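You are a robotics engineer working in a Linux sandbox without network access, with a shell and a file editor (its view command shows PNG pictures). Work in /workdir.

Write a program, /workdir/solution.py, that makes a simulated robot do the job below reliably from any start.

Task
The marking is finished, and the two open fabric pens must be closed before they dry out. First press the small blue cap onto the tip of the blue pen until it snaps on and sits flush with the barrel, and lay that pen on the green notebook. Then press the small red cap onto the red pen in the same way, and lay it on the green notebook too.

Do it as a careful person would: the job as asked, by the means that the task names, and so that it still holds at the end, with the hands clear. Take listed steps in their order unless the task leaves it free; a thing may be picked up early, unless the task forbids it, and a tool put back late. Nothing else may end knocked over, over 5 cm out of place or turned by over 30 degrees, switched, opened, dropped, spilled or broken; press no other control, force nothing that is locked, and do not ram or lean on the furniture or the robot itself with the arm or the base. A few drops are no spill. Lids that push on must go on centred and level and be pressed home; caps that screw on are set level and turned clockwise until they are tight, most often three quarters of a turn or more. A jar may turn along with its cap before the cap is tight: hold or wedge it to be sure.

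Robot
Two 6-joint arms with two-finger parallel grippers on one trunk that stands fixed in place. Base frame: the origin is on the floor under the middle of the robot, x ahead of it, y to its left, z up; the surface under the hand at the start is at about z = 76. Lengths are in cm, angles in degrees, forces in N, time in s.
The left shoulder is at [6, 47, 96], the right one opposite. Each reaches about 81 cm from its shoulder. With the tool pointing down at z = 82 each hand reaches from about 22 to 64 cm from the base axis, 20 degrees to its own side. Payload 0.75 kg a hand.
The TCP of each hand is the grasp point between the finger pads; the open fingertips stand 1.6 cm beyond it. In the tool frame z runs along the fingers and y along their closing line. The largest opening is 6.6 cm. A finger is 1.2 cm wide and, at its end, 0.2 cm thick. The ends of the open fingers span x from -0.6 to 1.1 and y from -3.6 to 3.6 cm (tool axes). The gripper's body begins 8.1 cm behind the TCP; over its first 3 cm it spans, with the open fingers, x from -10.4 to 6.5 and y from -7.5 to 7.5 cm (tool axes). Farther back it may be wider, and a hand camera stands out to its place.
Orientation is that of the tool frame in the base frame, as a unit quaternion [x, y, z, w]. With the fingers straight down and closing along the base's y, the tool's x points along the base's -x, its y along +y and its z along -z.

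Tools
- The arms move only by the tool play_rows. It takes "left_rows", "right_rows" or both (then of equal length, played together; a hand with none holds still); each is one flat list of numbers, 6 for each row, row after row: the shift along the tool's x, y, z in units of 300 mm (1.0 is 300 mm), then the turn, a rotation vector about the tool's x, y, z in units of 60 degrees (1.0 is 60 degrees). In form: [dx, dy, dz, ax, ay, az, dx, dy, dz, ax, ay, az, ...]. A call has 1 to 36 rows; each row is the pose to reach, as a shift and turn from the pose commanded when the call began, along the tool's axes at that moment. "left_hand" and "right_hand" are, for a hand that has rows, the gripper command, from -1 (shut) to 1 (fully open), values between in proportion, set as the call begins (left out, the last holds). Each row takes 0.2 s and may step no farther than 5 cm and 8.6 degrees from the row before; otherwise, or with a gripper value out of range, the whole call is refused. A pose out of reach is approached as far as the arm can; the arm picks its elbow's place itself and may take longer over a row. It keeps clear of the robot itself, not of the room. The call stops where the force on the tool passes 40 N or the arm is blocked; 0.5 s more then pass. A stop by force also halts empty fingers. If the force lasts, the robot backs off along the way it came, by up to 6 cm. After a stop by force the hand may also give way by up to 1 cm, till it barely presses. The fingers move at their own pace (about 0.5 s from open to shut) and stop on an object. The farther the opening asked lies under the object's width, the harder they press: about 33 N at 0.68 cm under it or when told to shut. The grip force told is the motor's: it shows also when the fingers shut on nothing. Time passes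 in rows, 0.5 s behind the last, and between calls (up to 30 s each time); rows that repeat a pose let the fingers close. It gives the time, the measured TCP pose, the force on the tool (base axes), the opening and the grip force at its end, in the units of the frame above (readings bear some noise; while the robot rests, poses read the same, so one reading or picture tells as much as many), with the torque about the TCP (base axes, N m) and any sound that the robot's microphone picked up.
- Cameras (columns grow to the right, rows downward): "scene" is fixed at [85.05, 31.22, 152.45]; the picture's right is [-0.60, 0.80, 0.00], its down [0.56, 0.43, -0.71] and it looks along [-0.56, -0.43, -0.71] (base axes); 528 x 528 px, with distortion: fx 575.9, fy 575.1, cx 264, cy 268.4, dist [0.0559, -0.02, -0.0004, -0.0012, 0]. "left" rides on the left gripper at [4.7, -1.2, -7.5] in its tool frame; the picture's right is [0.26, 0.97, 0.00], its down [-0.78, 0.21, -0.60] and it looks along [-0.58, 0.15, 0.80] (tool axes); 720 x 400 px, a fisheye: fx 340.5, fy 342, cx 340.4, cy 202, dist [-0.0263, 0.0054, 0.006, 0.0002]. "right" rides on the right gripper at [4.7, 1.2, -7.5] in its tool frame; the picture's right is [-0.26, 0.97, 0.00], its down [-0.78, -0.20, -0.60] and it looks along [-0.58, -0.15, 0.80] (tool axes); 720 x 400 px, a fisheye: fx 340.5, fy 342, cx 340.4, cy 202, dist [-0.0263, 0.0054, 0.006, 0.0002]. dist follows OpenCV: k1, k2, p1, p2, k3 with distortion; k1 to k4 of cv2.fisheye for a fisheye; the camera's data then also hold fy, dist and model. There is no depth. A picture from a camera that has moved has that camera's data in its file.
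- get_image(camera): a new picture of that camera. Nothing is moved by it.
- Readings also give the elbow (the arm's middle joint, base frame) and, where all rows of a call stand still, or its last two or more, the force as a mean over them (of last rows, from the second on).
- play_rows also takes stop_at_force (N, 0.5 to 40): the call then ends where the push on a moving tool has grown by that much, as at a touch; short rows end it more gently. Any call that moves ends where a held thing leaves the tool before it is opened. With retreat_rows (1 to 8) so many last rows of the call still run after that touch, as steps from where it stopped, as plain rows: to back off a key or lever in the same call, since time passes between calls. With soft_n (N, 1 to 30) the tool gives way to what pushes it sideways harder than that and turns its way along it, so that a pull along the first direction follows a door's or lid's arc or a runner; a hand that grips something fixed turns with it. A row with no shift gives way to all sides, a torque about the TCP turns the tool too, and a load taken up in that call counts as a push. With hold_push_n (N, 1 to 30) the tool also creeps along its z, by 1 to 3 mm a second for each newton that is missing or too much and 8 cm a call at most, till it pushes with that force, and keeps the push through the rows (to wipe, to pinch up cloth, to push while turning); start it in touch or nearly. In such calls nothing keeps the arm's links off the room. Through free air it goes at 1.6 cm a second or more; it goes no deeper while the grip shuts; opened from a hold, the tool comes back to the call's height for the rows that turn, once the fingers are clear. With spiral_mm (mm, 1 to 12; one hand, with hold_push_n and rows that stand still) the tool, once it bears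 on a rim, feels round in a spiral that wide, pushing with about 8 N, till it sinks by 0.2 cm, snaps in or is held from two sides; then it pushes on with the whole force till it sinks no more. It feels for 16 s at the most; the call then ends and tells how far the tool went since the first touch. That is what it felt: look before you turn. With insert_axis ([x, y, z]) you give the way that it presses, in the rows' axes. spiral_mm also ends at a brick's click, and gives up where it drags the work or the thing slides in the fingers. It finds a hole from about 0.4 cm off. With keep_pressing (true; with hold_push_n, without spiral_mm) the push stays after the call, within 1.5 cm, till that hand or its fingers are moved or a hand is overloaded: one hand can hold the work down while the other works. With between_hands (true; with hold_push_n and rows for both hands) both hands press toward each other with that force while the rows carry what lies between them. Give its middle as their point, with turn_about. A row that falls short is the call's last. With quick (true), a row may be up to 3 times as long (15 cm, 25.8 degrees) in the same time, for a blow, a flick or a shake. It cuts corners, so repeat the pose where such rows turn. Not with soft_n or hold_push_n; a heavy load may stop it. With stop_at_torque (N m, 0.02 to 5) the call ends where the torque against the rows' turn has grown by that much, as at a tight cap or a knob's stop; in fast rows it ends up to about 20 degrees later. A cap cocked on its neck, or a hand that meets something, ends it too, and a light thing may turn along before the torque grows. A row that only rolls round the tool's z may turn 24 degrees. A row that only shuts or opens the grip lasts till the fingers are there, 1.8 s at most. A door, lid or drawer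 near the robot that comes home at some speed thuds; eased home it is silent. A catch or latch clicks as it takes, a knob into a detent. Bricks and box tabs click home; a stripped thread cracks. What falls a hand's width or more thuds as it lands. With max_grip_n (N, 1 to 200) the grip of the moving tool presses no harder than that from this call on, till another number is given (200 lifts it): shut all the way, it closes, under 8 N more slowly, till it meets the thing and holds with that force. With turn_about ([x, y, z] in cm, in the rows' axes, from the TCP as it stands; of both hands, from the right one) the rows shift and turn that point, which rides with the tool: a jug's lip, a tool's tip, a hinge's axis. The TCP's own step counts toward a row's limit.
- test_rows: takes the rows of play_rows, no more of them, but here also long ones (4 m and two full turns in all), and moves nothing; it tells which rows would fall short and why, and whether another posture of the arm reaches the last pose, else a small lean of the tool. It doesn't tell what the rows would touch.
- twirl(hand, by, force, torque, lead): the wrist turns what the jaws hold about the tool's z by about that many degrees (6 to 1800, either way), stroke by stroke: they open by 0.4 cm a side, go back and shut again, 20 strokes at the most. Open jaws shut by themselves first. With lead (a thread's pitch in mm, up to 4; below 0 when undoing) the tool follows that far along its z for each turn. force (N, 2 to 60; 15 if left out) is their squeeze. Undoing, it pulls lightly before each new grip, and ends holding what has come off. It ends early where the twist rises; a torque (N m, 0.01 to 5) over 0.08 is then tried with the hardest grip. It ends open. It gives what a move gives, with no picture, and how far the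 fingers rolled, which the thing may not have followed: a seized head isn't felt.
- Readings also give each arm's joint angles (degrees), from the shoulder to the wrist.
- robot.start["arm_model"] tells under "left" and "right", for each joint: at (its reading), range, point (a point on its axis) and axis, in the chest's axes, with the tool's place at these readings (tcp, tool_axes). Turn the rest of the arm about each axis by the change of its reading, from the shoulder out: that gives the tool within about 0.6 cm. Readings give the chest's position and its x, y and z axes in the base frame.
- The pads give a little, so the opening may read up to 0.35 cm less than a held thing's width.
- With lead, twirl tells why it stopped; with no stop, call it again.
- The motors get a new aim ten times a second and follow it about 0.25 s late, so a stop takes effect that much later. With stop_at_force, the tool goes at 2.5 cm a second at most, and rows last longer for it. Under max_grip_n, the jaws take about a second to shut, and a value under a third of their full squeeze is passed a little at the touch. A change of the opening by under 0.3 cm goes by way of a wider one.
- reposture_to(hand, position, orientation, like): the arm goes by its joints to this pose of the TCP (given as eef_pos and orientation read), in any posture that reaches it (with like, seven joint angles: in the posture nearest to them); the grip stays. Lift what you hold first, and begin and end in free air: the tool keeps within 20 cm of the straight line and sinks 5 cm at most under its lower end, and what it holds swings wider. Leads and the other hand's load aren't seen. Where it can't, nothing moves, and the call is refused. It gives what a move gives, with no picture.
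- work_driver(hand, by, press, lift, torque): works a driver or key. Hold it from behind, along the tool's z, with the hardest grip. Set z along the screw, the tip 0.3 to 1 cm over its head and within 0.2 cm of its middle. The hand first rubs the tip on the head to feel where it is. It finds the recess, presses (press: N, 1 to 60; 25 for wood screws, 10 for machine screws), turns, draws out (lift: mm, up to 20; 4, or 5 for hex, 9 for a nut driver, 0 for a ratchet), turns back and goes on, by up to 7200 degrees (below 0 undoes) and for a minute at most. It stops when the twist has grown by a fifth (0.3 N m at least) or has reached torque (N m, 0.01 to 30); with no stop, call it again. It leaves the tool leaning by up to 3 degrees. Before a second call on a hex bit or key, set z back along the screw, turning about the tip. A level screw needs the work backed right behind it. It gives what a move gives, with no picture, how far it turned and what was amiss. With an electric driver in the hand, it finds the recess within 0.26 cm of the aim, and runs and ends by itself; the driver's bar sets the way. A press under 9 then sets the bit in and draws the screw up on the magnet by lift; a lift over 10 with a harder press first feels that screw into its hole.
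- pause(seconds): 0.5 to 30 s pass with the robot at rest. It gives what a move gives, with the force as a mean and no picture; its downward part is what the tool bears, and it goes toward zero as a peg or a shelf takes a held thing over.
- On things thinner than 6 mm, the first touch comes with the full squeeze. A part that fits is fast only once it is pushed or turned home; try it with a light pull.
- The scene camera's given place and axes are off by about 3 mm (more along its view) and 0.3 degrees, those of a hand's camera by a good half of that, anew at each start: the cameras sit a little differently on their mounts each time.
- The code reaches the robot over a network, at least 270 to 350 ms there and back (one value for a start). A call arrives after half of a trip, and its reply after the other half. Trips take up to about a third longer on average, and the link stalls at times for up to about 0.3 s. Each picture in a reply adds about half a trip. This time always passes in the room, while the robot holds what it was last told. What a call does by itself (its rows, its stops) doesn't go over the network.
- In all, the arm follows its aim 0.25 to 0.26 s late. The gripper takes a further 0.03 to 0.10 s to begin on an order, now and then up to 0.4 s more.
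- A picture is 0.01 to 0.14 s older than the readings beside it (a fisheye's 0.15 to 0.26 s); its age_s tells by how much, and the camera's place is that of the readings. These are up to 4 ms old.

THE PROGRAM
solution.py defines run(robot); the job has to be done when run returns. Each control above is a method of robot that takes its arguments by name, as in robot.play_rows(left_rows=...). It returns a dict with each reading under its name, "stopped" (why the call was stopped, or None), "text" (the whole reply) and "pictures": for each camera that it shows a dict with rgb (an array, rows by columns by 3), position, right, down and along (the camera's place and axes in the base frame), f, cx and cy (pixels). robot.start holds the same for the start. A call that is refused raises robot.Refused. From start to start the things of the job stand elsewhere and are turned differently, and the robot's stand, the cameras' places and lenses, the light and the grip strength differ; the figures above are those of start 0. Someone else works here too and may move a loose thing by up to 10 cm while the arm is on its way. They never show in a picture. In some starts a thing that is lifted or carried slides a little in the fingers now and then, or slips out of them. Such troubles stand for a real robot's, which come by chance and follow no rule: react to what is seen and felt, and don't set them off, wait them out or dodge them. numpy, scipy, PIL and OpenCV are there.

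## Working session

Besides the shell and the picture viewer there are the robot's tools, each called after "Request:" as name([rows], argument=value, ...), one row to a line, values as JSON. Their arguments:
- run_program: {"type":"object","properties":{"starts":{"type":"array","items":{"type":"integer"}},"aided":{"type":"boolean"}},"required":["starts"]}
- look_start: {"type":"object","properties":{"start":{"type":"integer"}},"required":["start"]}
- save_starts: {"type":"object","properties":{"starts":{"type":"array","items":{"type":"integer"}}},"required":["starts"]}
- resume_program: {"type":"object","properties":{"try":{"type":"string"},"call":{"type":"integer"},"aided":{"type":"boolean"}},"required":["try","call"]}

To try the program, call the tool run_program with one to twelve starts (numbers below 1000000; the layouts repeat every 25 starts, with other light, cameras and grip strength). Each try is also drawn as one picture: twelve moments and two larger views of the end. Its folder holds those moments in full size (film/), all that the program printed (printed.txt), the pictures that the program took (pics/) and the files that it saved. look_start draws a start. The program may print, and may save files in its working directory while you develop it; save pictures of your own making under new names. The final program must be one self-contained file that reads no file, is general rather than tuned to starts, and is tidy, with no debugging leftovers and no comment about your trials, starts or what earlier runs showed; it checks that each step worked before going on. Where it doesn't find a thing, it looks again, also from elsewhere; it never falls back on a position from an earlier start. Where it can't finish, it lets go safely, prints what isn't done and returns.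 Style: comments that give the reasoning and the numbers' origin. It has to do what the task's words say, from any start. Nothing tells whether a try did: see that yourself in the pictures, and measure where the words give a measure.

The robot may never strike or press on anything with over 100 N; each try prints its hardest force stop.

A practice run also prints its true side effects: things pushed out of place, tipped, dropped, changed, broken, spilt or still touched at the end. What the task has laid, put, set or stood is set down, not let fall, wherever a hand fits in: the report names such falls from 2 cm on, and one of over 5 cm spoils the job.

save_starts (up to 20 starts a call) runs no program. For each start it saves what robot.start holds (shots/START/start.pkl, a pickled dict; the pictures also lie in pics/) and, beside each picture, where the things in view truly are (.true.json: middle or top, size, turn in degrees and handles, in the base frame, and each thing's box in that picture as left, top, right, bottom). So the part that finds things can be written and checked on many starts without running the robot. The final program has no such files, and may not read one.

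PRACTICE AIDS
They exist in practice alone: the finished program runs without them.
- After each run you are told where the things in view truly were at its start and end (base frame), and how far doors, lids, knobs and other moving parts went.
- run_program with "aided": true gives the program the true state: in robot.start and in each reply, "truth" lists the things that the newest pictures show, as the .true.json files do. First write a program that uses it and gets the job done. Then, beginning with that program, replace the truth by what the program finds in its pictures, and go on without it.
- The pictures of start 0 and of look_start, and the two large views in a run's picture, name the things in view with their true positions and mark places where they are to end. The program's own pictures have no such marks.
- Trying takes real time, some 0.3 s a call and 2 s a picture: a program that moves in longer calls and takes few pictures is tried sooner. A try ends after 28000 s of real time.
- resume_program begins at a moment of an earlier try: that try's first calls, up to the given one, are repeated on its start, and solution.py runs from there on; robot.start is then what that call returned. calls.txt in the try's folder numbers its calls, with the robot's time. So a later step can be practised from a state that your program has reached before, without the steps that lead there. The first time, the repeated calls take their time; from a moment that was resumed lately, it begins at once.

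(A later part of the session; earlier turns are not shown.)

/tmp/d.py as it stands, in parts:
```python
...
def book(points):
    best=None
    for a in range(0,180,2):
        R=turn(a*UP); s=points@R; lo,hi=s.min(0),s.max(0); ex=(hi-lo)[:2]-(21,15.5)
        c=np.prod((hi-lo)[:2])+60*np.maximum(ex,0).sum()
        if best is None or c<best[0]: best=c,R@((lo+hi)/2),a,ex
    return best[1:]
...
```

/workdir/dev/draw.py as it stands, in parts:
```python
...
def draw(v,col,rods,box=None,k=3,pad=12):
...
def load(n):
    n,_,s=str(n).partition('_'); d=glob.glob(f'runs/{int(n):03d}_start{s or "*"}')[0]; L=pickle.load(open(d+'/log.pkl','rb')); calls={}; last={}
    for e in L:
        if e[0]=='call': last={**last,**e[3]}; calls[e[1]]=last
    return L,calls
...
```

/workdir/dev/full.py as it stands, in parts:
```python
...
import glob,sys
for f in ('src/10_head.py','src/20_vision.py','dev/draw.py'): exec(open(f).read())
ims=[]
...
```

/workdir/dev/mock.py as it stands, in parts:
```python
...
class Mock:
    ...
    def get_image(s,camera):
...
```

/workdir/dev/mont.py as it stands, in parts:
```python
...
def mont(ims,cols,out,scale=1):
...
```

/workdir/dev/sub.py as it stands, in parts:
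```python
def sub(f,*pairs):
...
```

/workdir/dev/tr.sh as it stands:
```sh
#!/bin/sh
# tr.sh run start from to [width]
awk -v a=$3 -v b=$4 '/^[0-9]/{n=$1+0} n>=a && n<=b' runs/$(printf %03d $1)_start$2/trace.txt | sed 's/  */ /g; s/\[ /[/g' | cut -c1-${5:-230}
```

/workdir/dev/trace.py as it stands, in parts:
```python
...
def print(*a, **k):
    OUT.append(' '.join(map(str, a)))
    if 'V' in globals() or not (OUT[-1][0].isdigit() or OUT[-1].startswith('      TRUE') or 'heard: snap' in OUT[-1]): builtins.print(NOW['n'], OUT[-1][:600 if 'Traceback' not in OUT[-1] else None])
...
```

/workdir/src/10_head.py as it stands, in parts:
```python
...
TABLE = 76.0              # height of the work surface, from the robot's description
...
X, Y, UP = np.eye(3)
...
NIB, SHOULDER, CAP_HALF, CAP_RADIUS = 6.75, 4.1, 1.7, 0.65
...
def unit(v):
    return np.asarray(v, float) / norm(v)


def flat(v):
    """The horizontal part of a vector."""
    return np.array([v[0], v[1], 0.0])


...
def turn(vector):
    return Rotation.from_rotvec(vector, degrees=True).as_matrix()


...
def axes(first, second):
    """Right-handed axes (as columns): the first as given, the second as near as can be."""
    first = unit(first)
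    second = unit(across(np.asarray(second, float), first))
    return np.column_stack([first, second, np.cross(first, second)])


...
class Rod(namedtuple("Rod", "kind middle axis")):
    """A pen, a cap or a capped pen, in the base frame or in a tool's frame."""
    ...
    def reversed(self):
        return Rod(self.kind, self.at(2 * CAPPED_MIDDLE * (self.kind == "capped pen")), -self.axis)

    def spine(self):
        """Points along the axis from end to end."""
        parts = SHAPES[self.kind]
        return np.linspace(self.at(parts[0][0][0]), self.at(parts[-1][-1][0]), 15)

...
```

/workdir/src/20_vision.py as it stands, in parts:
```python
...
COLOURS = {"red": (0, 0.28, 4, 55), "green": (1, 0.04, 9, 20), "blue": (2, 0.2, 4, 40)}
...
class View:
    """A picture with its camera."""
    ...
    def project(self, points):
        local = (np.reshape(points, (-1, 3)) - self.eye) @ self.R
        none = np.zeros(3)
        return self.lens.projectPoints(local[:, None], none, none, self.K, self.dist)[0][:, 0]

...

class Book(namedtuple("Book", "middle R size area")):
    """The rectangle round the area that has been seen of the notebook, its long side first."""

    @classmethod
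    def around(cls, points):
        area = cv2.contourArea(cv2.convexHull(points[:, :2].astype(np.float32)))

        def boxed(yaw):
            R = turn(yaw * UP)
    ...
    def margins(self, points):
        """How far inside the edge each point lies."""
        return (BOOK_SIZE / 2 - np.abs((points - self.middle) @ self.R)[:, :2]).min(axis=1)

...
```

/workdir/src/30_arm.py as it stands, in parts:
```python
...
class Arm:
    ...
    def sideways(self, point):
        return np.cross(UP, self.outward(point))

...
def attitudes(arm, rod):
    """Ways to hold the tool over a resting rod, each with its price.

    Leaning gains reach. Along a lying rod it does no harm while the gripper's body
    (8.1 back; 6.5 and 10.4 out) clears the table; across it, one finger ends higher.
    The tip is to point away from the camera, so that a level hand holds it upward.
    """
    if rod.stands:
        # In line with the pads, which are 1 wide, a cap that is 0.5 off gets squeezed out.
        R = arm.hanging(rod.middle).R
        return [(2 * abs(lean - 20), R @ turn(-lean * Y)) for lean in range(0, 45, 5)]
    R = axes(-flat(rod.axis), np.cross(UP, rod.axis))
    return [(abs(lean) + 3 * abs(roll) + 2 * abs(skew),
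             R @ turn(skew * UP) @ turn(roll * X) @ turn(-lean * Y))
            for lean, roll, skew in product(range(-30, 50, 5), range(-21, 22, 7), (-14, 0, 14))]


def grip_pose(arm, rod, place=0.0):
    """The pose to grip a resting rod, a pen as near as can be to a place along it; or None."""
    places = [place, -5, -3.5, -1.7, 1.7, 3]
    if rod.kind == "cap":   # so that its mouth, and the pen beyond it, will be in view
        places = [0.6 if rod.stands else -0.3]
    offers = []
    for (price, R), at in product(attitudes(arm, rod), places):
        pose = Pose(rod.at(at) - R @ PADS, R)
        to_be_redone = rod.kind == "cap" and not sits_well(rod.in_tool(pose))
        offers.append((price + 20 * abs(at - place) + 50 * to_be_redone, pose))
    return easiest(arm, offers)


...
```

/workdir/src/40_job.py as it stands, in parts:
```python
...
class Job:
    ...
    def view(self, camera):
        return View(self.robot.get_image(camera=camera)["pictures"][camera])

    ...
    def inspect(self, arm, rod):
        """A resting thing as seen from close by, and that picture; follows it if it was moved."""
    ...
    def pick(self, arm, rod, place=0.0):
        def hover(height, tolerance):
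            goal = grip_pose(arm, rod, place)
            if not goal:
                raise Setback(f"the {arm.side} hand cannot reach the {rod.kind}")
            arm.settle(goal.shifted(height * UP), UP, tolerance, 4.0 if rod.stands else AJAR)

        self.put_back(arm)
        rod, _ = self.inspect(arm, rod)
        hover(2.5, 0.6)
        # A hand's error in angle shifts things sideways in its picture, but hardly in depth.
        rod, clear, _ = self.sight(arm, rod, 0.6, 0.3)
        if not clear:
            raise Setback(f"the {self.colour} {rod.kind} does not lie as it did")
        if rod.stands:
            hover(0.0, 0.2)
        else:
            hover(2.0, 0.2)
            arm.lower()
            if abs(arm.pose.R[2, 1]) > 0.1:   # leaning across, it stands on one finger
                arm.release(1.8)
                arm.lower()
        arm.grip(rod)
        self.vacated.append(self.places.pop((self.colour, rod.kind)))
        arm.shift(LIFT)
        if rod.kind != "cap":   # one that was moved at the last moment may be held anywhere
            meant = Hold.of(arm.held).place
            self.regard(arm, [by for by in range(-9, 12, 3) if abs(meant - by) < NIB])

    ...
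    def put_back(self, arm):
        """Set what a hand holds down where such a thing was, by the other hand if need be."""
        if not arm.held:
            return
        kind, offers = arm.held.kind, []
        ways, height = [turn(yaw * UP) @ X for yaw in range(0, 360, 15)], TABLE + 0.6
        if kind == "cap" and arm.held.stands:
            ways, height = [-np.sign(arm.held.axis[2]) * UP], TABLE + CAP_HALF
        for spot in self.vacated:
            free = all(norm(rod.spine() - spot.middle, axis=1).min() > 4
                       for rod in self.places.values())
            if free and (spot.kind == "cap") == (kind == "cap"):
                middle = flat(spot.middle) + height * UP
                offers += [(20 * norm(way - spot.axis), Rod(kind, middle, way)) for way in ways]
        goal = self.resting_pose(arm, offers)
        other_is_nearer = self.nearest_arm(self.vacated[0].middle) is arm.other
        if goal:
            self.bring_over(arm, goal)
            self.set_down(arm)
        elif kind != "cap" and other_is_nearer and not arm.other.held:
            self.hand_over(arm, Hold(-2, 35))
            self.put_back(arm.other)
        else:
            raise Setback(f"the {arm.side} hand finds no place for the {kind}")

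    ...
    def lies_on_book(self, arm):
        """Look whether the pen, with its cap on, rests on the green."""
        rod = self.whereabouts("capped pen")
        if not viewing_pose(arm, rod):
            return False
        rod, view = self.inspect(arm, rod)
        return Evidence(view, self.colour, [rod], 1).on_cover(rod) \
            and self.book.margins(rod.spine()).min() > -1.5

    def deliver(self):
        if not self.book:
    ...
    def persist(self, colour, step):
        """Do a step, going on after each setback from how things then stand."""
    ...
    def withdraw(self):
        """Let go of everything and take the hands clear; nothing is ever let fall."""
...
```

View /tmp/m.png

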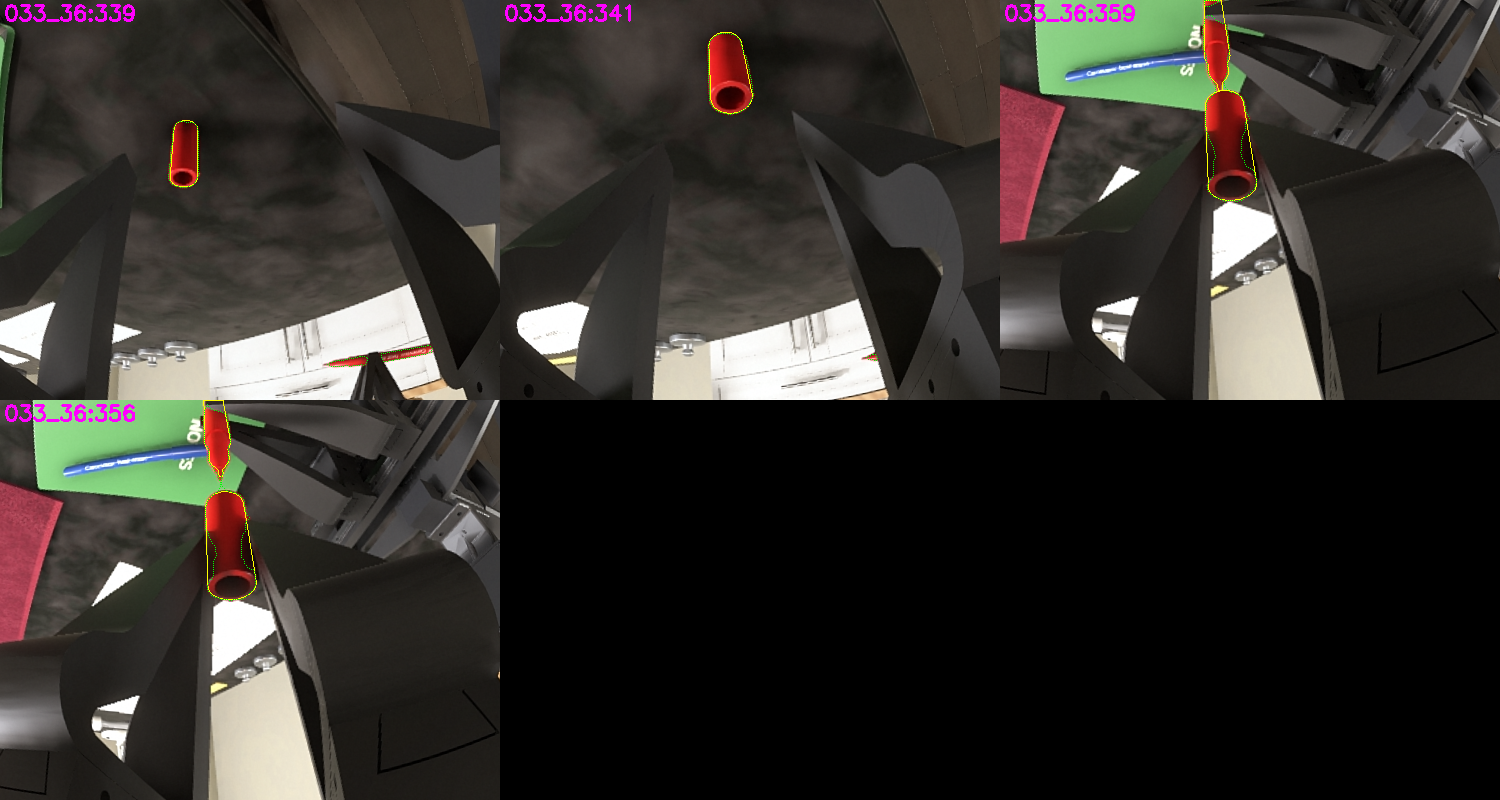

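```bash
cd /workdir && cat dev/draw.py; ls runs/*/log.pkl | wc -l; ls runs/*/log.pkl | sed 's/runs.//; s/_.*//' | uniq -c; du -sh runs; df -h . | tail -1
```

```text
import sys; sys.path.insert(0,'dev'); from mont import mont
import pickle,json,time,glob
np.set_printoptions(precision=2,suppress=True,linewidth=160)
def draw(v,col,rods,box=None,k=3,pad=12):
    H,W=v.rgb.shape[:2]
    if box is None:
        uv=np.vstack([v.project(r.spine()) for r in rods]); pad+=int(.7*v.f/min(np.linalg.norm(r.middle-v.eye) for r in rods))
        box=[*(uv.min(0)-pad),*(uv.max(0)+pad)]
    x0,y0,x1,y1=[int(np.clip(b,l,m)) for b,l,m in zip(box,(0,0,20,20),(W-20,H-20,W,H))]
    im=cv2.resize(v.rgb[y0:y1,x0:x1,::-1],None,fx=k,fy=k,interpolation=cv2.INTER_CUBIC)
    yy,xx=np.mgrid[:im.shape[0],:im.shape[1]]; px=np.c_[(xx.ravel()+.5)/k-.5+x0,(yy.ravel()+.5)/k-.5+y0]; rays=v.rays(px)
    for r in rods:
        m=((clearance(v.eye,rays,r)<0)&~((r.kind=='cap' and (v.eye-r.at(-1.7))@r.axis<0)&(clearance(v.eye,rays,r,[MOUTH])<-.02))).reshape(im.shape[:2]).astype(np.uint8)
        cv2.drawContours(im,cv2.findContours(m,cv2.RETR_LIST,cv2.CHAIN_APPROX_NONE)[0],-1,(0,255,255),1)
    for o in v.outlines(col):
        for p in o[::2]:
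            x,y=((p-[x0,y0]+.5)*k).astype(int)
            if 0<=x<im.shape[1] and 0<=y<im.shape[0]: im[y,x]=(0,255,0) if col!='green' else (255,0,255)
    return im

def shows(v,p): return np.all((p>1)&(p<np.array(v.rgb.shape[1::-1])-2),axis=1)
def strip(v,col,rods,label,k=1.5):
    uv=np.vstack([v.project(r.spine()) for r in rods]); cx=int(np.clip(np.median(uv[shows(v,uv),0]) if shows(v,uv).any() else 360,80,640))
    im=draw(v,col,rods,(cx-80,0,cx+80,400),k=k); cv2.putText(im,label,(4,20),0,.7,(255,0,255),2); return im
def load(n):
    n,_,s=str(n).partition('_'); d=glob.glob(f'runs/{int(n):03d}_start{s or "*"}')[0]; L=pickle.load(open(d+'/log.pkl','rb')); calls={}; last={}
    for e in L:
        if e[0]=='call': last={**last,**e[3]}; calls[e[1]]=last
    return L,calls
def posof(r,h): return Pose(np.array(r[h+'_eef_pos']),Rotation.from_quat(r[h+'_orientation']).as_matrix())
def viewof(r): return View(list(r['pictures'].values())[0])
158
      1 003
      1 004
      1 005
      1 006
      1 007
      1 008
      2 009
      6 010
      6 011
      6 012
     10 013
     10 016
     10 018
      8 019
      6 020
      8 023
     10 024
      6 025
     10 027
     12 028
     12 029
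     12 031
     12 032
      6 033
14G	runs
/dev/vda        252G   16G   67G  19% /
```

```bash
cd /workdir && cat > dev/mouthdata.py <<'EOF'
import glob,sys,pickle
for f in ('src/10_head.py','src/20_vision.py','dev/draw.py'): exec(open(f).read())
out=[]
for d in sorted(glob.glob('runs/*/log.pkl')):
    run=d.split('/')[1]
    if int(run[:3]) not in (19,20,23,33,28,29,31,32): continue
    L,C=load(run.replace('start',''))
    true={}; T={}
    for e in L:
        if e[0]=='call' and 'truth' in e[3]:
            T[e[1]]=[o for o in e[3]['truth'] if 'cap' in o['name']]
    for e in L:
        if e[0]=='fit' and e[2][0]=='cap' and e[1]>0:
            rod=Rod(*e[2]); pic=list(C[e[1]]['pictures'].items())[0]
            if pic[0]=='scene' or not rod.stands: continue
            v=View(pic[1]); tilt=0
            if T:
                c=[o for o in T.get(e[1],[]) if norm(np.array(o['centre'])-rod.middle)<5]
                if not c: continue
                tilt=min(c,key=lambda o:norm(np.array(o['centre'])-rod.middle)).get('tilt') or 0
            if 40<tilt<140: continue
            uv=v.project(rod.middle)[0].astype(int); x0,y0=np.clip(uv-110,0,None)
            p=dict(pic[1]); p['rgb']=v.rgb[y0:y0+220,x0:x0+220].copy(); p['cx']-=x0; p['cy']-=y0
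            out.append((run,e[1],e[3],tuple(rod),tilt,p))
pickle.dump(out,open('/tmp/mouth.pkl','wb')); print(len(out))
EOF
time python3 dev/mouthdata.py
```

```text
1971
real	0m11.317s
user	0m2.254s
sys	0m2.481s
```

```bash
cd /workdir && cat > dev/mouth.py <<'EOF'
import glob,sys,pickle
for f in ('src/10_head.py','src/20_vision.py','dev/draw.py'): exec(open(f).read())
D=pickle.load(open('/tmp/mouth.pkl','rb'))
R=[]
for run,n,col,rod,tilt,p in D:
    rod=Rod(*rod); v=View(p)
    if min(v.rgb.shape[:2])<20: continue
    s=np.sign((v.eye-rod.middle)@rod.axis); end=rod.at(s*CAP_HALF); upper=s*rod.axis[2]>0
    mouth=upper==(tilt>90)
    slant=np.degrees(np.arcsin(unit(v.eye-end)@rod.axis*s))
    A=axes(rod.axis,v.eye-end)
    ring=np.array([A@turn(a*X)@Y for a in range(0,360,30)])
    img=v.rgb[...,COLOURS[col][0]].astype(float)
    def at(r): 
        uv=v.project(end+r*ring); return ndimage.map_coordinates(img,uv.T[::-1],order=1,mode='nearest')
    bore=np.median(at(0.2)); rim=np.median(at(0.55))
    where='table' if rod.middle[2]<80 else 'own' if upper else 'far'
    R.append((where,mouth,bore/(rim+1),slant,run,n,col,v,end,bore,rim))
ims=[]
for where in ('table','own','far'):
  for mouth in (False,True):
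    S=sorted([r for r in R if r[0]==where and r[1]==mouth],key=lambda r:r[2])
    if not S: continue
    print(where,mouth,len(S),np.quantile([r[2] for r in S],[0,.01,.05,.25,.5,.75,.95,.99,1]),'slant',np.quantile([r[3] for r in S],[0,.5,1]))
    W=(S[::-1] if mouth else S); W=W[:9]+W[len(W)//2:len(W)//2+3]; W+=[W[-1]]*(12-len(W))
    for r in W:
        v=r[7]; c=v.project(r[8])[0]; im=cv2.resize(cv2.getRectSubPix(v.rgb[...,::-1].copy(),(64,64),tuple(c)),(128,128))
        cv2.putText(im,f'{r[4][1:3]}_{r[4][9:]}:{r[5]}',(2,12),0,.4,(0,255,255),1); cv2.putText(im,f'{where} {int(mouth)} {r[2]:.2f}',(2,124),0,.4,(0,255,255),1); ims.append(im)
mont(ims,12,'/tmp/m.png')
EOF
python3 dev/mouth.py
```

```text
table False 325 [0.82 0.85 0.91 1.   1.03 1.06 1.12 1.15 1.26] slant [38.47 49.24 68.07]
table True 9 [0.23 0.24 0.24 0.24 0.26 0.27 0.29 0.3  0.3 ] slant [40.05 50.71 57.13]
own False 495 [0.78 0.85 0.95 1.1  1.2  1.32 1.52 1.7  1.92] slant [33.31 39.42 55.72]
own True 51 [0.23 0.24 0.26 0.29 0.31 0.34 0.37 0.57 0.57] slant [35.45 38.46 40.86]
far False 347 [0.3  0.35 0.43 0.67 0.9  1.   1.08 1.61 2.22] slant [-5.69 25.84 60.13]
far True 744 [0.04 0.05 0.08 0.27 0.43 0.56 0.96 1.47 3.38] slant [-5.33 50.1  70.1 ]
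```

View /tmp/m.png

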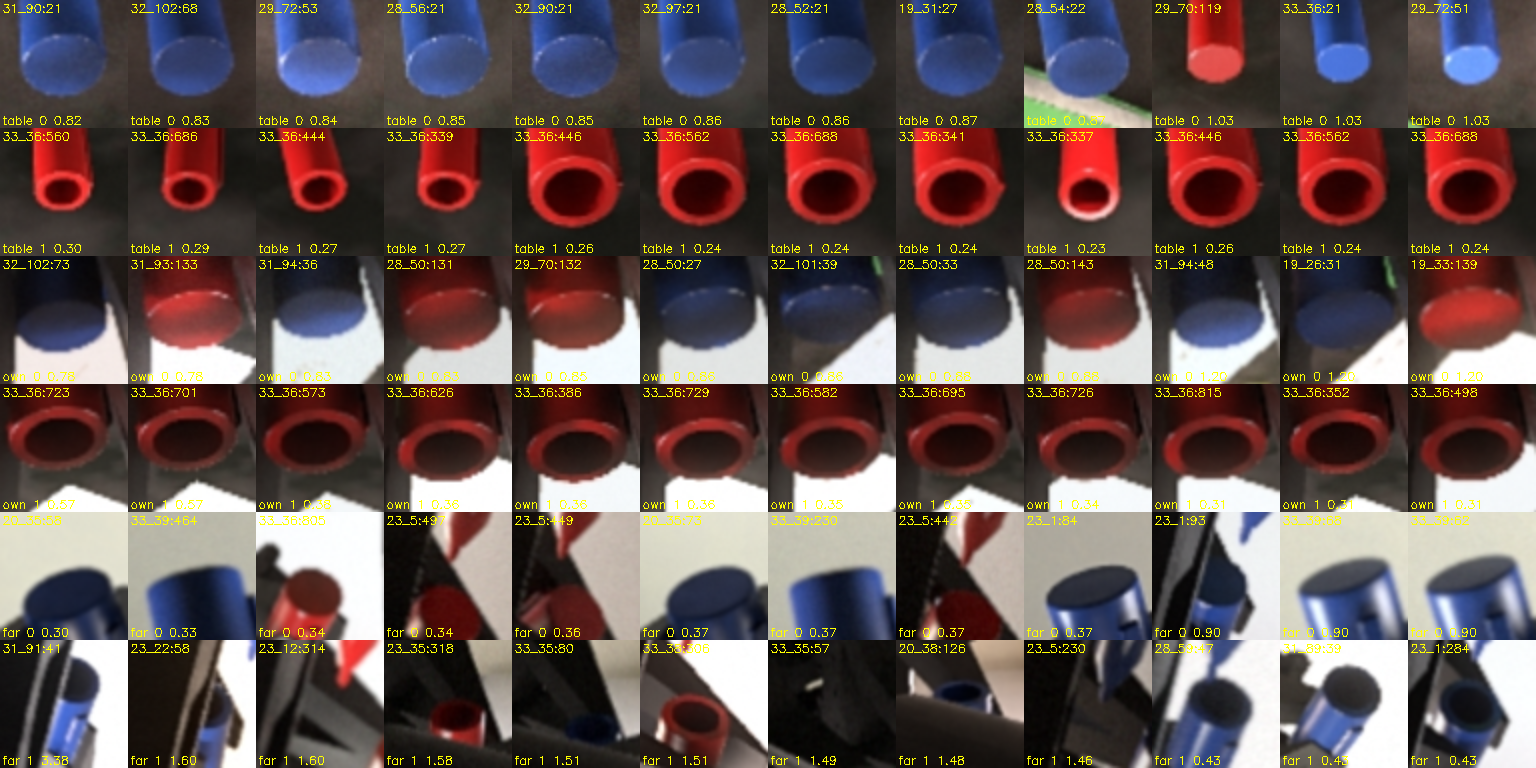

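```bash
cd /workdir && cp -r src /tmp/src_032 && cat dev/sub.py && python3 - <<'EOF'
exec(open('dev/sub.py').read())
sub('v','''class Book(namedtuple''','''def mouth_up(view, cap):
    """Whether a standing cap is open on top.

    Its bore has a quarter of the rim's brightness, the middle of its closed end 0.8 or more.
    """
    ring = np.array([turn(yaw * UP) @ X for yaw in range(0, 360, 30)])
    circles = (view.project(cap.at(CAP_HALF) + radius * ring) for radius in (0.2, 0.55))
    bore, rim = (ndimage.map_coordinates(view.rgb.max(axis=2).T, c.T, order=1) for c in circles)
    return np.median(bore) < 0.5 * np.quantile(rim, 0.3)


class Book(namedtuple''')
sub('a','places = [0.6 if rod.stands else -0.3]','places = [0.6 * rod.axis[2] if rod.stands else -0.3]')
sub('j','''        rod, _ = self.inspect(arm, rod)
        hover(2.5, 0.6)
''','''        rod, view = self.inspect(arm, rod)
        if rod.stands and mouth_up(view, rod):
            rod = rod.reversed()
        hover(2.5, 0.6)
''',
'''            if rod.stands:
                closing = arm.sideways(rod.middle)
''','''            if rod.axis @ UP > 0.9:
                closing = arm.sideways(rod.middle)
''',
'''        kind, offers = arm.held.kind, []
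        ways, height = [turn(yaw * UP) @ X for yaw in range(0, 360, 15)], TABLE + 0.6
        if kind == "cap" and arm.held.stands:
            ways, height = [-np.sign(arm.held.axis[2]) * UP], TABLE + CAP_HALF
        for spot in self.vacated:
            free = all(norm(rod.spine() - spot.middle, axis=1).min() > 4
                       for rod in self.places.values())
            if free and (spot.kind == "cap") == (kind == "cap"):
                middle = flat(spot.middle) + height * UP
                offers += [(20 * norm(way - spot.axis), Rod(kind, middle, way)) for way in ways]
''','''        (kind, _, axis), way, height, offers = arm.held, X, TABLE + 0.6, []
        if kind == "cap" and arm.held.stands:
            way, height = UP, TABLE + CAP_HALF
            if axis[2] > 0:   # mouth up: set aslant, as far as the hand can lean, it comes to lie
                way = -turn(30 * Y) @ np.abs(axis)
        for spot, yaw in product(self.vacated, range(0, 360, 15)):
            free = all(norm(rod.spine() - spot.middle, axis=1).min() > 4
                       for rod in self.places.values())
            if free and (spot.kind == "cap") == (kind == "cap"):
                rod = Rod(kind, flat(spot.middle) + height * UP, turn(yaw * UP) @ way)
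                # Best as it lay before, but clear of the notebook's edge, which it would lean on.
                crowding = max(0, 2.5 + self.book.margins(rod.spine()).max()) if self.book else 0
                offers.append((20 * norm(rod.axis - spot.axis) + 40 * crowding, rod))
''')
EOF
cat > dev/mouth2.py <<'EOF'
import glob,sys,pickle,collections
for f in ('src/10_head.py','src/20_vision.py','dev/draw.py'): exec(open(f).read().replace("return np.median(bore) < 0.5 * np.quantile(rim, 0.3)","return np.median(bore)/np.quantile(rim, 0.3)"))
R=collections.defaultdict(list)
for run,n,col,rod,tilt,p in pickle.load(open('/tmp/mouth.pkl','rb')):
    rod=Rod(*rod)
    if rod.middle[2]<80: R[tilt>90].append(mouth_up(View(p),rod))
for k,v in R.items(): print(k,len(v),np.quantile(v,[0,.01,.5,.99,1]))
EOF
python3 dev/mouth2.py; awk 'length>100' src/*.py; cat dev/build.sh; sed -n 420,430p runs/033_start36/calls.txt | cut -c1-150
```

```text
def sub(f,*pairs):
    f={'h':'src/10_head.py','v':'src/20_vision.py','a':'src/30_arm.py','j':'src/40_job.py'}.get(f,f); s=open(f).read()
    for a,b in zip(pairs[::2],pairs[1::2]):
        if isinstance(a,tuple):
            assert s.count(a[0])==1,(f,a,s.count(a[0])); i=s.index(a[0]); j=s.index(a[1],i+1); s=s[:i]+b+s[j:]
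        else:
            assert s.count(a)==1,(f,a,s.count(a)); s=s.replace(a,b)
    open(f,'w').write(s)
False 325 [0.85 0.93 1.07 1.31 1.5 ]
True 9 [0.25 0.25 0.28 0.31 0.31]
#!/bin/sh
# build.sh [dev [extra line]]: join the sources into solution.py (dev: with tracing; e.g. "DROP={('blue','cap'):(yaw,tip,down)}")
cd /workdir && cat src/*.py > solution.py && [ "$1" = dev ] && echo "$2" >> solution.py && cat dev/trace.py >> solution.py
python3 -m py_compile solution.py && rm -rf __pycache__ && wc -l solution.py
420 741.7 s play_rows
421 743.1 s play_rows
422 744.1 s play_rows
423 746.2 s play_rows
424 747.6 s play_rows
425 749.3 s play_rows
426 750.5 s play_rows
427 752.1 s play_rows
428 752.5 s get_image
429 755.6 s play_rows
430 756.1 s get_image
```

```bash
cd /workdir && python3 - <<'EOF'
import pickle
L=pickle.load(open('runs/033_start36/log.pkl','rb'))
m=L[0][3]['arm_model']
open('/tmp/extra.py','w').write(f'''
def run(robot):
    robot.start = {{"arm_model": {m!r}, **robot.start, **robot.get_image(camera="scene")}}
    job = Job(robot); job.site = np.array([42., 5, 76]); job.places.pop(("blue", "pen"), None); job.places.pop(("blue", "cap"), None)
    job.persist("blue", job.deliver); job.persist("red", job.close_pen); job.persist("red", job.deliver); job.withdraw()
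''')
EOF
dev/build.sh dev "$(cat /tmp/extra.py)"
```

```text
1489 solution.py
```

Request:
resume_program(try="033_start36", call=424, aided=true)

```text
start 36: the program ran to its end; ended at 996 s after 141 calls; force stops 0; side effects: none; picture: runs/034_start36/film.png
truly, at the start (base frame, cm): blue fabric pen middle [46.3, 18.7, 76.5], turned -3.0 degrees; notebook middle [43.8, -18.8, 76.6], turned 21.0 degrees; red fabric pen middle [38.3, 18.7, 76.5], turned -3.0 degrees; pen cap middle [36.0, -2.0, 77.7], turned -90.0 degrees; pen cap middle [42.0, -2.0, 77.7], turned -90.0 degrees; pattern weight middle [64.0, 28.5, 77.5], turned -90.0 degrees; pattern weight middle [71.5, 28.7, 77.5], turned -70.0 degrees
truly, at the end (base frame, cm): blue fabric pen middle [46.6, -17.8, 77.9], turned 39.0 degrees; notebook middle [43.8, -17.9, 76.6], turned 20.0 degrees; red fabric pen middle [42.5, -18.9, 77.9], turned -133.0 degrees; pen cap middle [38.8, -14.4, 77.9], turned 37.0 degrees; pen cap middle [43.0, -13.3, 77.9], turned -139.0 degrees; pattern weight middle [64.0, 28.5, 77.5], turned -90.0 degrees
35 Trying again: the cap has to be gripped anew.
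122    !! 122 ["left hand out of reach, approached as far as the arm can: row 9 (row 9: the arm can't take that pose from this posture; short by 0.7 cm and 3.0 degrees)"]
```

```bash
cd /workdir && dev/tr.sh 34 36 20 110 210 | grep -E "grip right|Trying|press|set_down|lower|resting_rods.*cap|pen cap" | sed "s/('blue fa[^)]*)//; s/('red fab[^)]*)//" | cut -c1-190
```

```text
24 792s lower left -> None tips 75.98 at [46.95 19.34 77.62] lead [-0.31 -0.06 -1.74]
30 801s resting_rods view30 red cap [37.22 -0.98 77.68] 14 -> [cap[37.12 0.28 77.81][-0. -0.02 1. ]] 
34 809s grip right cap[36.61 0.23 78.14][-0.1 -0.09 -0.99] -> None held cap[0.5 0. 1.22][0.48 0. 0.88] w1.15
Trying again: the cap has to be gripped anew.
 TRUE [, ('pen cap', [36.5, -1.8, 83.4], -67.0, 178)]
49 837s lower right 75.00 -> None tips 76.86 at [36.34 0.43 78.3 ] lead [-0.02 -0.27 -1.23]
51 840s set_down right -> None 
 TRUE [, ('pen cap', [37.8, -1.6, 76.6], -93.0, 90)]
56 850s resting_rods view56 red cap [37.4 0.45 77.51] 14 -> [cap[37.29 -0.13 76.48][-0.99 0.11 0. ]] 
65 864s lower right -> None tips 76.09 at [37.36 -0.27 77.84] lead [-0.12 -0.36 -1.25]
66 866s grip right cap[37.39 -0.38 76.56][0.99 -0.12 0.02] -> None held cap[0.24 0. 1.25][-0.99 0. 0.17] w1.18
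 TRUE [, ('pen cap', [35.7, -0.9, 103.4], -113.0, 4)]
 TRUE [, ('pen cap', [35.6, -0.9, 103.2], -113.0, 4)]
 TRUE [, ('pen cap', [31.4, -7.7, 96.3], -113.0, 5)]
 TRUE [, ('pen cap', [34.1, 0.4, 100.9], -110.0, 1)]
 TRUE [('pen cap', [34.1, 0.2, 100.4], -113.0, 3)]
98 924s press left right [0.02 -0.11 0.99] 1.26 -> True 
 TRUE [, ('pen cap', [33.8, 0.6, 95.4], -115.0, 8)]
 TRUE [, ('pen cap', [37.8, 1.8, 100.9], -109.0, 19)]
 TRUE [, ('pen cap', [37.8, 1.7, 101.2], -110.0, 19)]
 TRUE [, ('pen cap', [37.8, 1.7, 101.3], -110.0, 19)]
```

View /workdir/runs/034_start36/film.png

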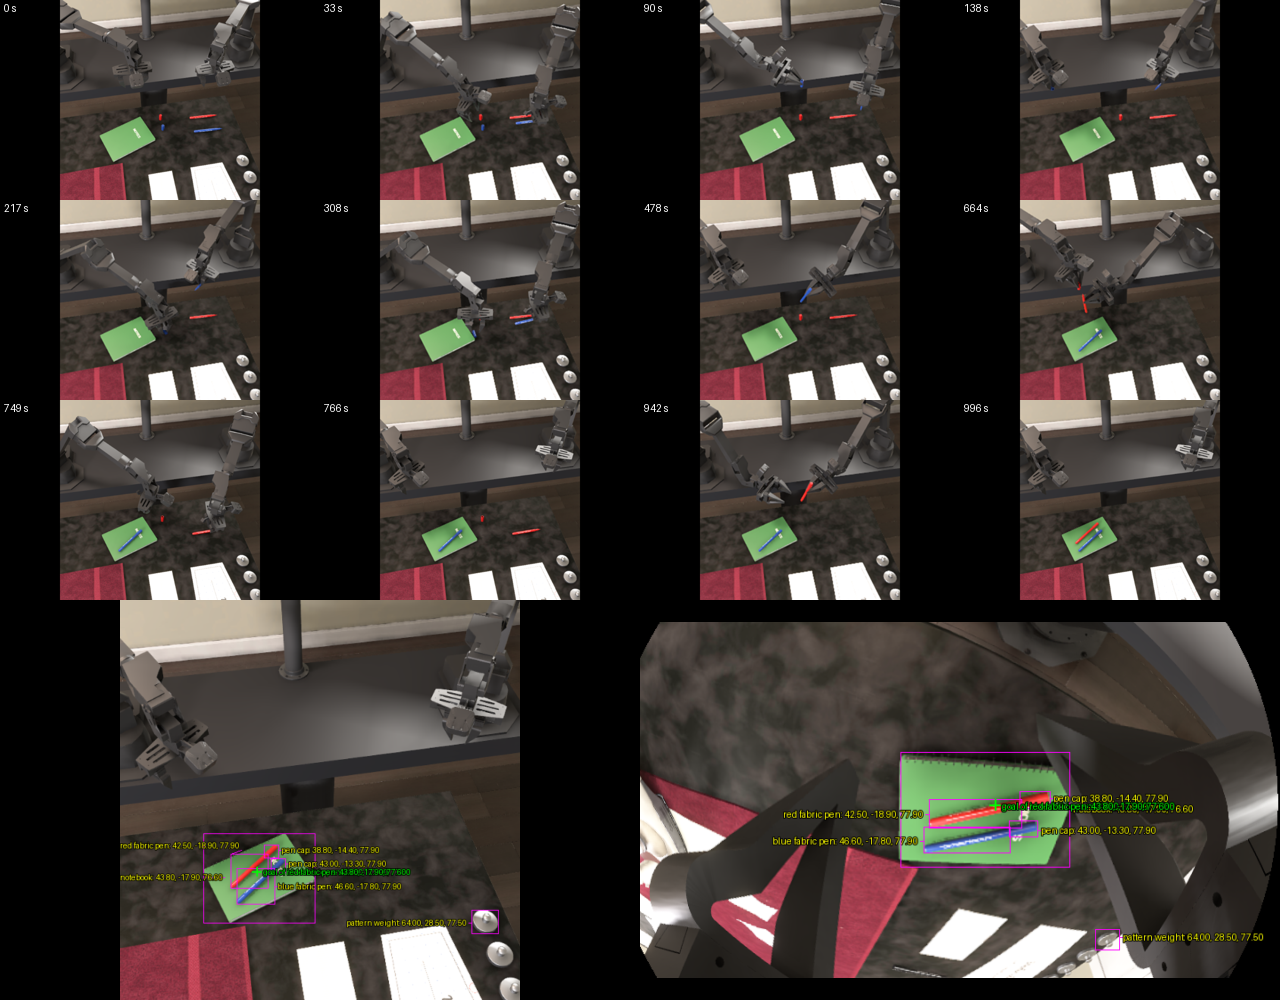

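```bash
cd /workdir && dev/build.sh dev "DROP={('blue','cap'):(80,30,2),('red','cap'):(-100,30,2)}"
```

```text
1485 solution.py
```

Request:
run_program(starts=[39,36,40,41,42,44,45,46], aided=true)

```text
start 39: the program ran to its end; ended at 447 s after 257 calls; force stops 0; side effects: none; picture: runs/035_start39/film.png
truly, at the start (base frame, cm): blue fabric pen middle [41.3, 13.7, 76.5], turned -3.0 degrees; notebook middle [50.1, -14.4, 76.7], turned 94.0 degrees; red fabric pen middle [33.3, 13.7, 76.5], turned -3.0 degrees; pen cap middle [31.0, -7.0, 77.7], turned -90.0 degrees; pen cap middle [37.0, -7.0, 77.7], turned -90.0 degrees; pattern weight middle [59.0, 23.5, 77.5], turned -90.0 degrees
truly, at the end (base frame, cm): blue fabric pen middle [50.6, -16.0, 77.9], turned -75.0 degrees; notebook middle [50.1, -14.4, 76.7], turned 94.0 degrees; red fabric pen middle [50.4, -11.6, 77.9], turned -75.0 degrees; pen cap middle [56.2, -14.5, 78.0], turned -72.0 degrees; pattern weight middle [59.0, 23.5, 77.5], turned -90.0 degrees; pen cap middle [56.0, -10.1, 78.0], turned 103.0 degrees; pattern weight middle [66.5, 23.7, 77.5], turned -70.0 degrees
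31 Trying again: the right hand has lost what it held.
157 Trying again: the right hand has lost what it held.
255 Both pens are capped and lie on the notebook.

start 36: the program ran to its end; ended at 865 s after 487 calls; force stops 0; side effects: none; picture: runs/035_start36/film.png
truly, at the start (base frame, cm): blue fabric pen middle [46.3, 18.7, 76.5], turned -3.0 degrees; notebook middle [43.8, -18.8, 76.6], turned 21.0 degrees; red fabric pen middle [38.3, 18.7, 76.5], turned -3.0 degrees; pen cap middle [36.0, -2.0, 77.7], turned -90.0 degrees; pen cap middle [42.0, -2.0, 77.7], turned -90.0 degrees; pattern weight middle [64.0, 28.5, 77.5], turned -90.0 degrees; pattern weight middle [71.5, 28.7, 77.5], turned -70.0 degrees
truly, at the end (base frame, cm): blue fabric pen middle [46.9, -17.8, 77.9], turned 39.0 degrees; notebook middle [43.8, -18.8, 76.6], turned 21.0 degrees; red fabric pen middle [42.6, -19.4, 77.9], turned 38.0 degrees; pen cap middle [39.0, -15.0, 77.9], turned 39.0 degrees; pen cap middle [43.3, -13.3, 77.9], turned -141.0 degrees; pattern weight middle [64.0, 28.5, 77.5], turned -90.0 degrees
29 Trying again: the right hand has lost what it held.
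74 Trying again: the nib has not gone into the cap.
139 Trying again: the cap would not line up with the pen.
176 Trying again: the cap would not line up with the pen.
338 Trying again: the right hand has lost what it held.
387 Trying again: the nib has not gone into the cap.
485 Both pens are capped and lie on the notebook.

start 40: the program ran to its end; ended at 422 s after 239 calls; force stops 0; side effects: none; picture: runs/035_start40/film.png
truly, at the start (base frame, cm): blue fabric pen middle [46.3, 8.7, 76.5], turned -3.0 degrees; notebook middle [55.3, -20.8, 76.7], turned -83.0 degrees; red fabric pen middle [38.3, 8.7, 76.5], turned -3.0 degrees; pen cap middle [36.0, -12.0, 77.7], turned -90.0 degrees; pen cap middle [42.0, -12.0, 77.7], turned -90.0 degrees; pattern weight middle [64.0, 18.5, 77.5], turned -90.0 degrees; pocket welt piece middle [72.0, -17.0, 76.1], its own corners [[63.0, -12.0, 76.0], [63.0, -22.0, 76.0], [81.0, -22.0, 76.1], [81.0, -12.0, 76.0]], 100% lying open
truly, at the end (base frame, cm): blue fabric pen middle [55.2, -22.7, 77.9], turned -65.0 degrees; notebook middle [55.3, -20.8, 76.7], turned -83.0 degrees; red fabric pen middle [54.6, -18.2, 77.9], turned -65.0 degrees; pen cap middle [60.4, -20.2, 78.0], turned -65.0 degrees; pen cap middle [59.8, -15.7, 78.0], turned 115.0 degrees; pattern weight middle [64.0, 18.5, 77.5], turned -90.0 degrees
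34 Trying again: the right hand has lost what it held.
149 Trying again: the right hand has lost what it held.
237 Both pens are capped and lie on the notebook.

start 41: the program ran to its end; ended at 609 s after 338 calls; force stops 0; side effects: none; picture: runs/035_start41/film.png
truly, at the start (base frame, cm): blue fabric pen middle [41.3, 13.7, 76.5], turned -3.0 degrees; notebook middle [51.4, -15.4, 76.7], turned -77.0 degrees; red fabric pen middle [33.3, 13.7, 76.5], turned -3.0 degrees; pen cap middle [37.0, -7.0, 77.7], turned -90.0 degrees; pen cap middle [31.0, -7.0, 77.7], turned -90.0 degrees; pocket welt piece middle [67.0, -12.0, 76.1], its own corners [[58.0, -7.0, 76.0], [58.0, -17.0, 76.0], [76.0, -17.0, 76.1], [76.0, -7.0, 76.0]], 100% lying open; pattern weight middle [59.0, 23.5, 77.5], turned -90.0 degrees
truly, at the end (base frame, cm): blue fabric pen middle [52.7, -17.8, 77.9], turned -64.0 degrees; notebook middle [51.4, -15.4, 76.7], turned -77.0 degrees; red fabric pen middle [51.7, -14.0, 77.9], turned -65.0 degrees; pattern weight middle [59.0, 23.5, 77.5], turned -90.0 degrees; pen cap middle [57.9, -15.2, 78.0], turned 116.0 degrees; pen cap middle [56.9, -11.5, 78.0], turned 115.0 degrees; pattern weight middle [66.5, 23.7, 77.5], turned -70.0 degrees
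29 Trying again: the right hand has lost what it held.
145 Trying again: the right hand has lost what it held.
210 Trying again: the cap did not snap on.
233 Trying again: the nib has not gone into the cap.
336 Both pens are capped and lie on the notebook.

start 42: the program ran to its end; ended at 670 s after 356 calls; force stops 0; side effects: none; picture: runs/035_start42/film.png
truly, at the start (base frame, cm): blue fabric pen middle [41.3, 13.7, 76.5], turned -3.0 degrees; notebook middle [49.0, -18.2, 76.7], turned -90.0 degrees; red fabric pen middle [33.3, 13.7, 76.5], turned -3.0 degrees; pen cap middle [37.0, -7.0, 77.7], turned -90.0 degrees; pen cap middle [31.0, -7.0, 77.7], turned -90.0 degrees; pattern weight middle [59.0, 23.5, 77.5], turned -90.0 degrees; pattern weight middle [66.5, 23.7, 77.5], turned -70.0 degrees; pattern weight middle [74.0, 23.3, 77.5], turned -50.0 degrees; pocket welt piece middle [67.0, -12.0, 76.1], its own corners [[58.0, -7.0, 76.0], [58.0, -17.0, 76.0], [76.0, -17.0, 76.1], [76.0, -7.0, 76.0]], 100% lying open
truly, at the end (base frame, cm): blue fabric pen middle [49.1, -20.4, 77.9], turned -76.0 degrees; notebook middle [49.0, -18.2, 76.7], turned -90.0 degrees; red fabric pen middle [49.1, -15.8, 77.9], turned -77.0 degrees; pen cap middle [54.7, -19.0, 78.0], turned 105.0 degrees; pen cap middle [54.7, -14.5, 78.0], turned 100.0 degrees; pattern weight middle [66.5, 23.7, 77.5], turned -70.0 degrees
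32 Trying again: the right hand has lost what it held.
105 Trying again: the cap did not snap on.
131 Trying again: the nib has not gone into the cap.
258 Trying again: the right hand has lost what it held.
318    !! 318 ["right hand out of reach, approached as far as the arm can: row 7 (row 7: the arm can't take that pose from this posture; short by 0.8 cm and 2.0 degrees)"]
354 Both pens are capped and lie on the notebook.

start 44: the program ran to its end; ended at 857 s after 452 calls; force stops 1, the hardest at 40 N; side effects: none; picture: runs/035_start44/film.png
truly, at the start (base frame, cm): blue fabric pen middle [41.3, 13.7, 76.5], turned -3.0 degrees; notebook middle [51.3, -13.9, 76.7], turned 82.0 degrees; red fabric pen middle [33.3, 13.7, 76.5], turned -3.0 degrees; pen cap middle [37.0, -7.0, 77.7], turned -90.0 degrees; pen cap middle [31.0, -7.0, 77.7], turned -90.0 degrees; pocket welt piece middle [67.0, -12.0, 76.1], its own corners [[58.0, -7.0, 76.0], [58.0, -17.0, 76.0], [76.0, -17.0, 76.1], [76.0, -7.0, 76.0]], 100% lying open; pattern weight middle [59.0, 23.5, 77.5], turned -90.0 degrees; pattern weight middle [66.5, 23.7, 77.5], turned -70.0 degrees
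truly, at the end (base frame, cm): blue fabric pen middle [49.8, -11.5, 77.9], turned -111.0 degrees; notebook middle [51.3, -14.3, 76.7], turned 84.0 degrees; red fabric pen middle [49.7, -14.9, 77.9], turned -132.0 degrees; pen cap middle [55.0, -17.1, 78.0], turned 67.0 degrees; pen cap middle [55.2, -13.6, 78.0], turned -110.0 degrees; pattern weight middle [66.5, 23.7, 77.5], turned -70.0 degrees
truly, parts that move: heat dial turns from 0 (shut) to 270 (open) degrees: 0 at the start, 0 to 0 on the way, 0 at the end; spray button slides from 0 (shut) to 5 (open) mm: -0 at the start, -0 to -0 on the way, -0 at the end; fill flap turns from 0 (shut) to 120 (open) degrees: -0 at the start, -0 to -0 on the way, -0 at the end
34 Trying again: the right hand has lost what it held.
138 Trying again: the right hand has lost what it held.
182 Trying again: the nib has not gone into the cap.
261 Trying again: the cap did not snap on.
302    !! 302 ['stopped in row 7 (right hand): the force on the tool passed its limit at 40 N (the readings are from after the stop); the commanded pose is now the measured one']
302 Trying again: the right arm was stopped on its way.
304    !! 304 ['stopped in row 6 (left hand): the held thing left the tool; the commanded pose is now the measured one']
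304 Trying again: the left hand has lost what it held.
324 Trying again: the red pen is not where it was seen.
450 Both pens are capped and lie on the notebook.

start 45: the program ran to its end; ended at 327 s after 210 calls; force stops 0; side effects: blue pen/cap tipped; picture: runs/035_start45/film.png
truly, at the start (base frame, cm): blue fabric pen middle [41.3, 13.7, 76.5], turned -3.0 degrees; notebook middle [40.5, -20.4, 76.6], turned -178.0 degrees; red fabric pen middle [33.3, 13.7, 76.5], turned -3.0 degrees; pen cap middle [31.0, -7.0, 77.7], turned -90.0 degrees; pen cap middle [37.0, -7.0, 77.7], turned -90.0 degrees; pattern weight middle [59.0, 23.5, 77.5], turned -90.0 degrees; pattern weight middle [66.5, 23.7, 77.5], turned -70.0 degrees; pattern weight middle [74.0, 23.3, 77.5], turned -50.0 degrees; pocket welt piece middle [67.0, -12.0, 76.1], its own corners [[58.0, -7.0, 76.0], [58.0, -17.0, 76.0], [76.0, -17.0, 76.1], [76.0, -7.0, 76.0]], 100% lying open
truly, at the end (base frame, cm): blue fabric pen middle [41.0, 13.4, 76.5], turned -2.0 degrees; notebook middle [40.5, -20.4, 76.6], turned -178.0 degrees; red fabric pen middle [33.3, 13.7, 76.5], turned -3.0 degrees; pen cap middle [31.0, -7.0, 77.7], turned -90.0 degrees; pattern weight middle [59.0, 23.5, 77.5], turned -90.0 degrees; pen cap middle [22.1, -0.4, 76.6], turned -20.0 degrees; pattern weight middle [66.5, 23.7, 77.5], turned -70.0 degrees
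32 Trying again: the right hand has lost what it held.
37    !! 37 ["right hand out of reach, approached as far as the arm can: row 1 (row 1: the arm would meet the robot's body; short by 1.8 cm and 0.0 degrees)"]
37 Trying again: the right arm cannot get there.
41    !! 41 ["right hand out of reach, approached as far as the arm can: row 2 (row 2: the arm would meet the robot's body; short by 0.7 cm and 0.0 degrees)"]
41 Trying again: the right arm cannot get there.
78    !! 78 ["right hand out of reach, approached as far as the arm can: row 1 (row 1: the arm would meet the robot's body; short by 3.0 cm and 0.0 degrees)"]
78 Trying again: the right arm cannot get there.
82    !! 82 ["right hand out of reach, approached as far as the arm can: row 1 (row 1: the arm would meet the robot's body; short by 1.8 cm and 0.0 degrees)"]
82 Trying again: the right arm cannot get there.
115    !! 115 ["right hand out of reach, approached as far as the arm can: row 2 (row 2: the arm would meet the robot's body; short by 0.5 cm and 0.0 degrees)"]
115 Trying again: the right arm cannot get there.
119    !! 119 ["right hand out of reach, approached as far as the arm can: row 1 (row 1: the arm would meet the robot's body; short by 3.1 cm and 1.0 degrees)"]
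119 Trying again: the right arm cannot get there.
154    !! 154 ["right hand out of reach, approached as far as the arm can: row 2 (row 2: the arm would meet the robot's body; short by 1.7 cm and 0.0 degrees)"]
154 Trying again: the right arm cannot get there.
158    !! 158 ["right hand out of reach, approached as far as the arm can: row 2 (row 2: the arm would meet the robot's body; short by 0.9 cm and 0.0 degrees)"]
158 Trying again: the right arm cannot get there.
194    !! 194 ["right hand out of reach, approached as far as the arm can: row 1 (row 1: the arm would meet the robot's body; short by 3.0 cm and 1.0 degrees)"]
194 Giving up: the right arm cannot get there. Not done: cap the blue pen; lay the blue pen on the notebook; cap the red pen; lay the red pen on the notebook; see that the blue pen still lies there.

start 46: the program ran to its end; ended at 562 s after 316 calls; force stops 0; side effects: none; picture: runs/035_start46/film.png
truly, at the start (base frame, cm): blue fabric pen middle [41.3, 8.7, 76.5], turned -3.0 degrees; notebook middle [51.4, -20.8, 76.7], turned 99.0 degrees; red fabric pen middle [33.3, 8.7, 76.5], turned -3.0 degrees; pen cap middle [37.0, -12.0, 77.7], turned -90.0 degrees; pen cap middle [31.0, -12.0, 77.7], turned -90.0 degrees; pattern weight middle [59.0, 18.5, 77.5], turned -90.0 degrees; pocket welt piece middle [67.0, -17.0, 76.1], its own corners [[58.0, -12.0, 76.0], [58.0, -22.0, 76.0], [76.0, -22.0, 76.1], [76.0, -12.0, 76.0]], 100% lying open; pattern weight middle [66.5, 18.7, 77.5], turned -70.0 degrees
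truly, at the end (base frame, cm): blue fabric pen middle [51.6, -23.4, 77.9], turned -69.0 degrees; notebook middle [51.4, -20.8, 76.7], turned 99.0 degrees; red fabric pen middle [51.2, -19.2, 77.9], turned -69.0 degrees; pen cap middle [57.0, -21.4, 78.0], turned 111.0 degrees; pen cap middle [56.6, -17.1, 78.0], turned -68.0 degrees; pattern weight middle [59.0, 18.5, 77.5], turned -90.0 degrees; pattern weight middle [66.5, 18.7, 77.5], turned -70.0 degrees; pocket welt piece middle [67.0, -17.0, 76.1], its own corners [[58.0, -12.0, 76.0], [58.0, -22.0, 76.0], [76.0, -22.0, 76.1], [76.0, -12.0, 76.0]], 100% lying open
28 Trying again: the right hand has lost what it held.
141 Trying again: the right hand has lost what it held.
182 Trying again: the cap would not line up with the pen.
210 Trying again: the nib has not gone into the cap.
314 Both pens are capped and lie on the notebook.
```

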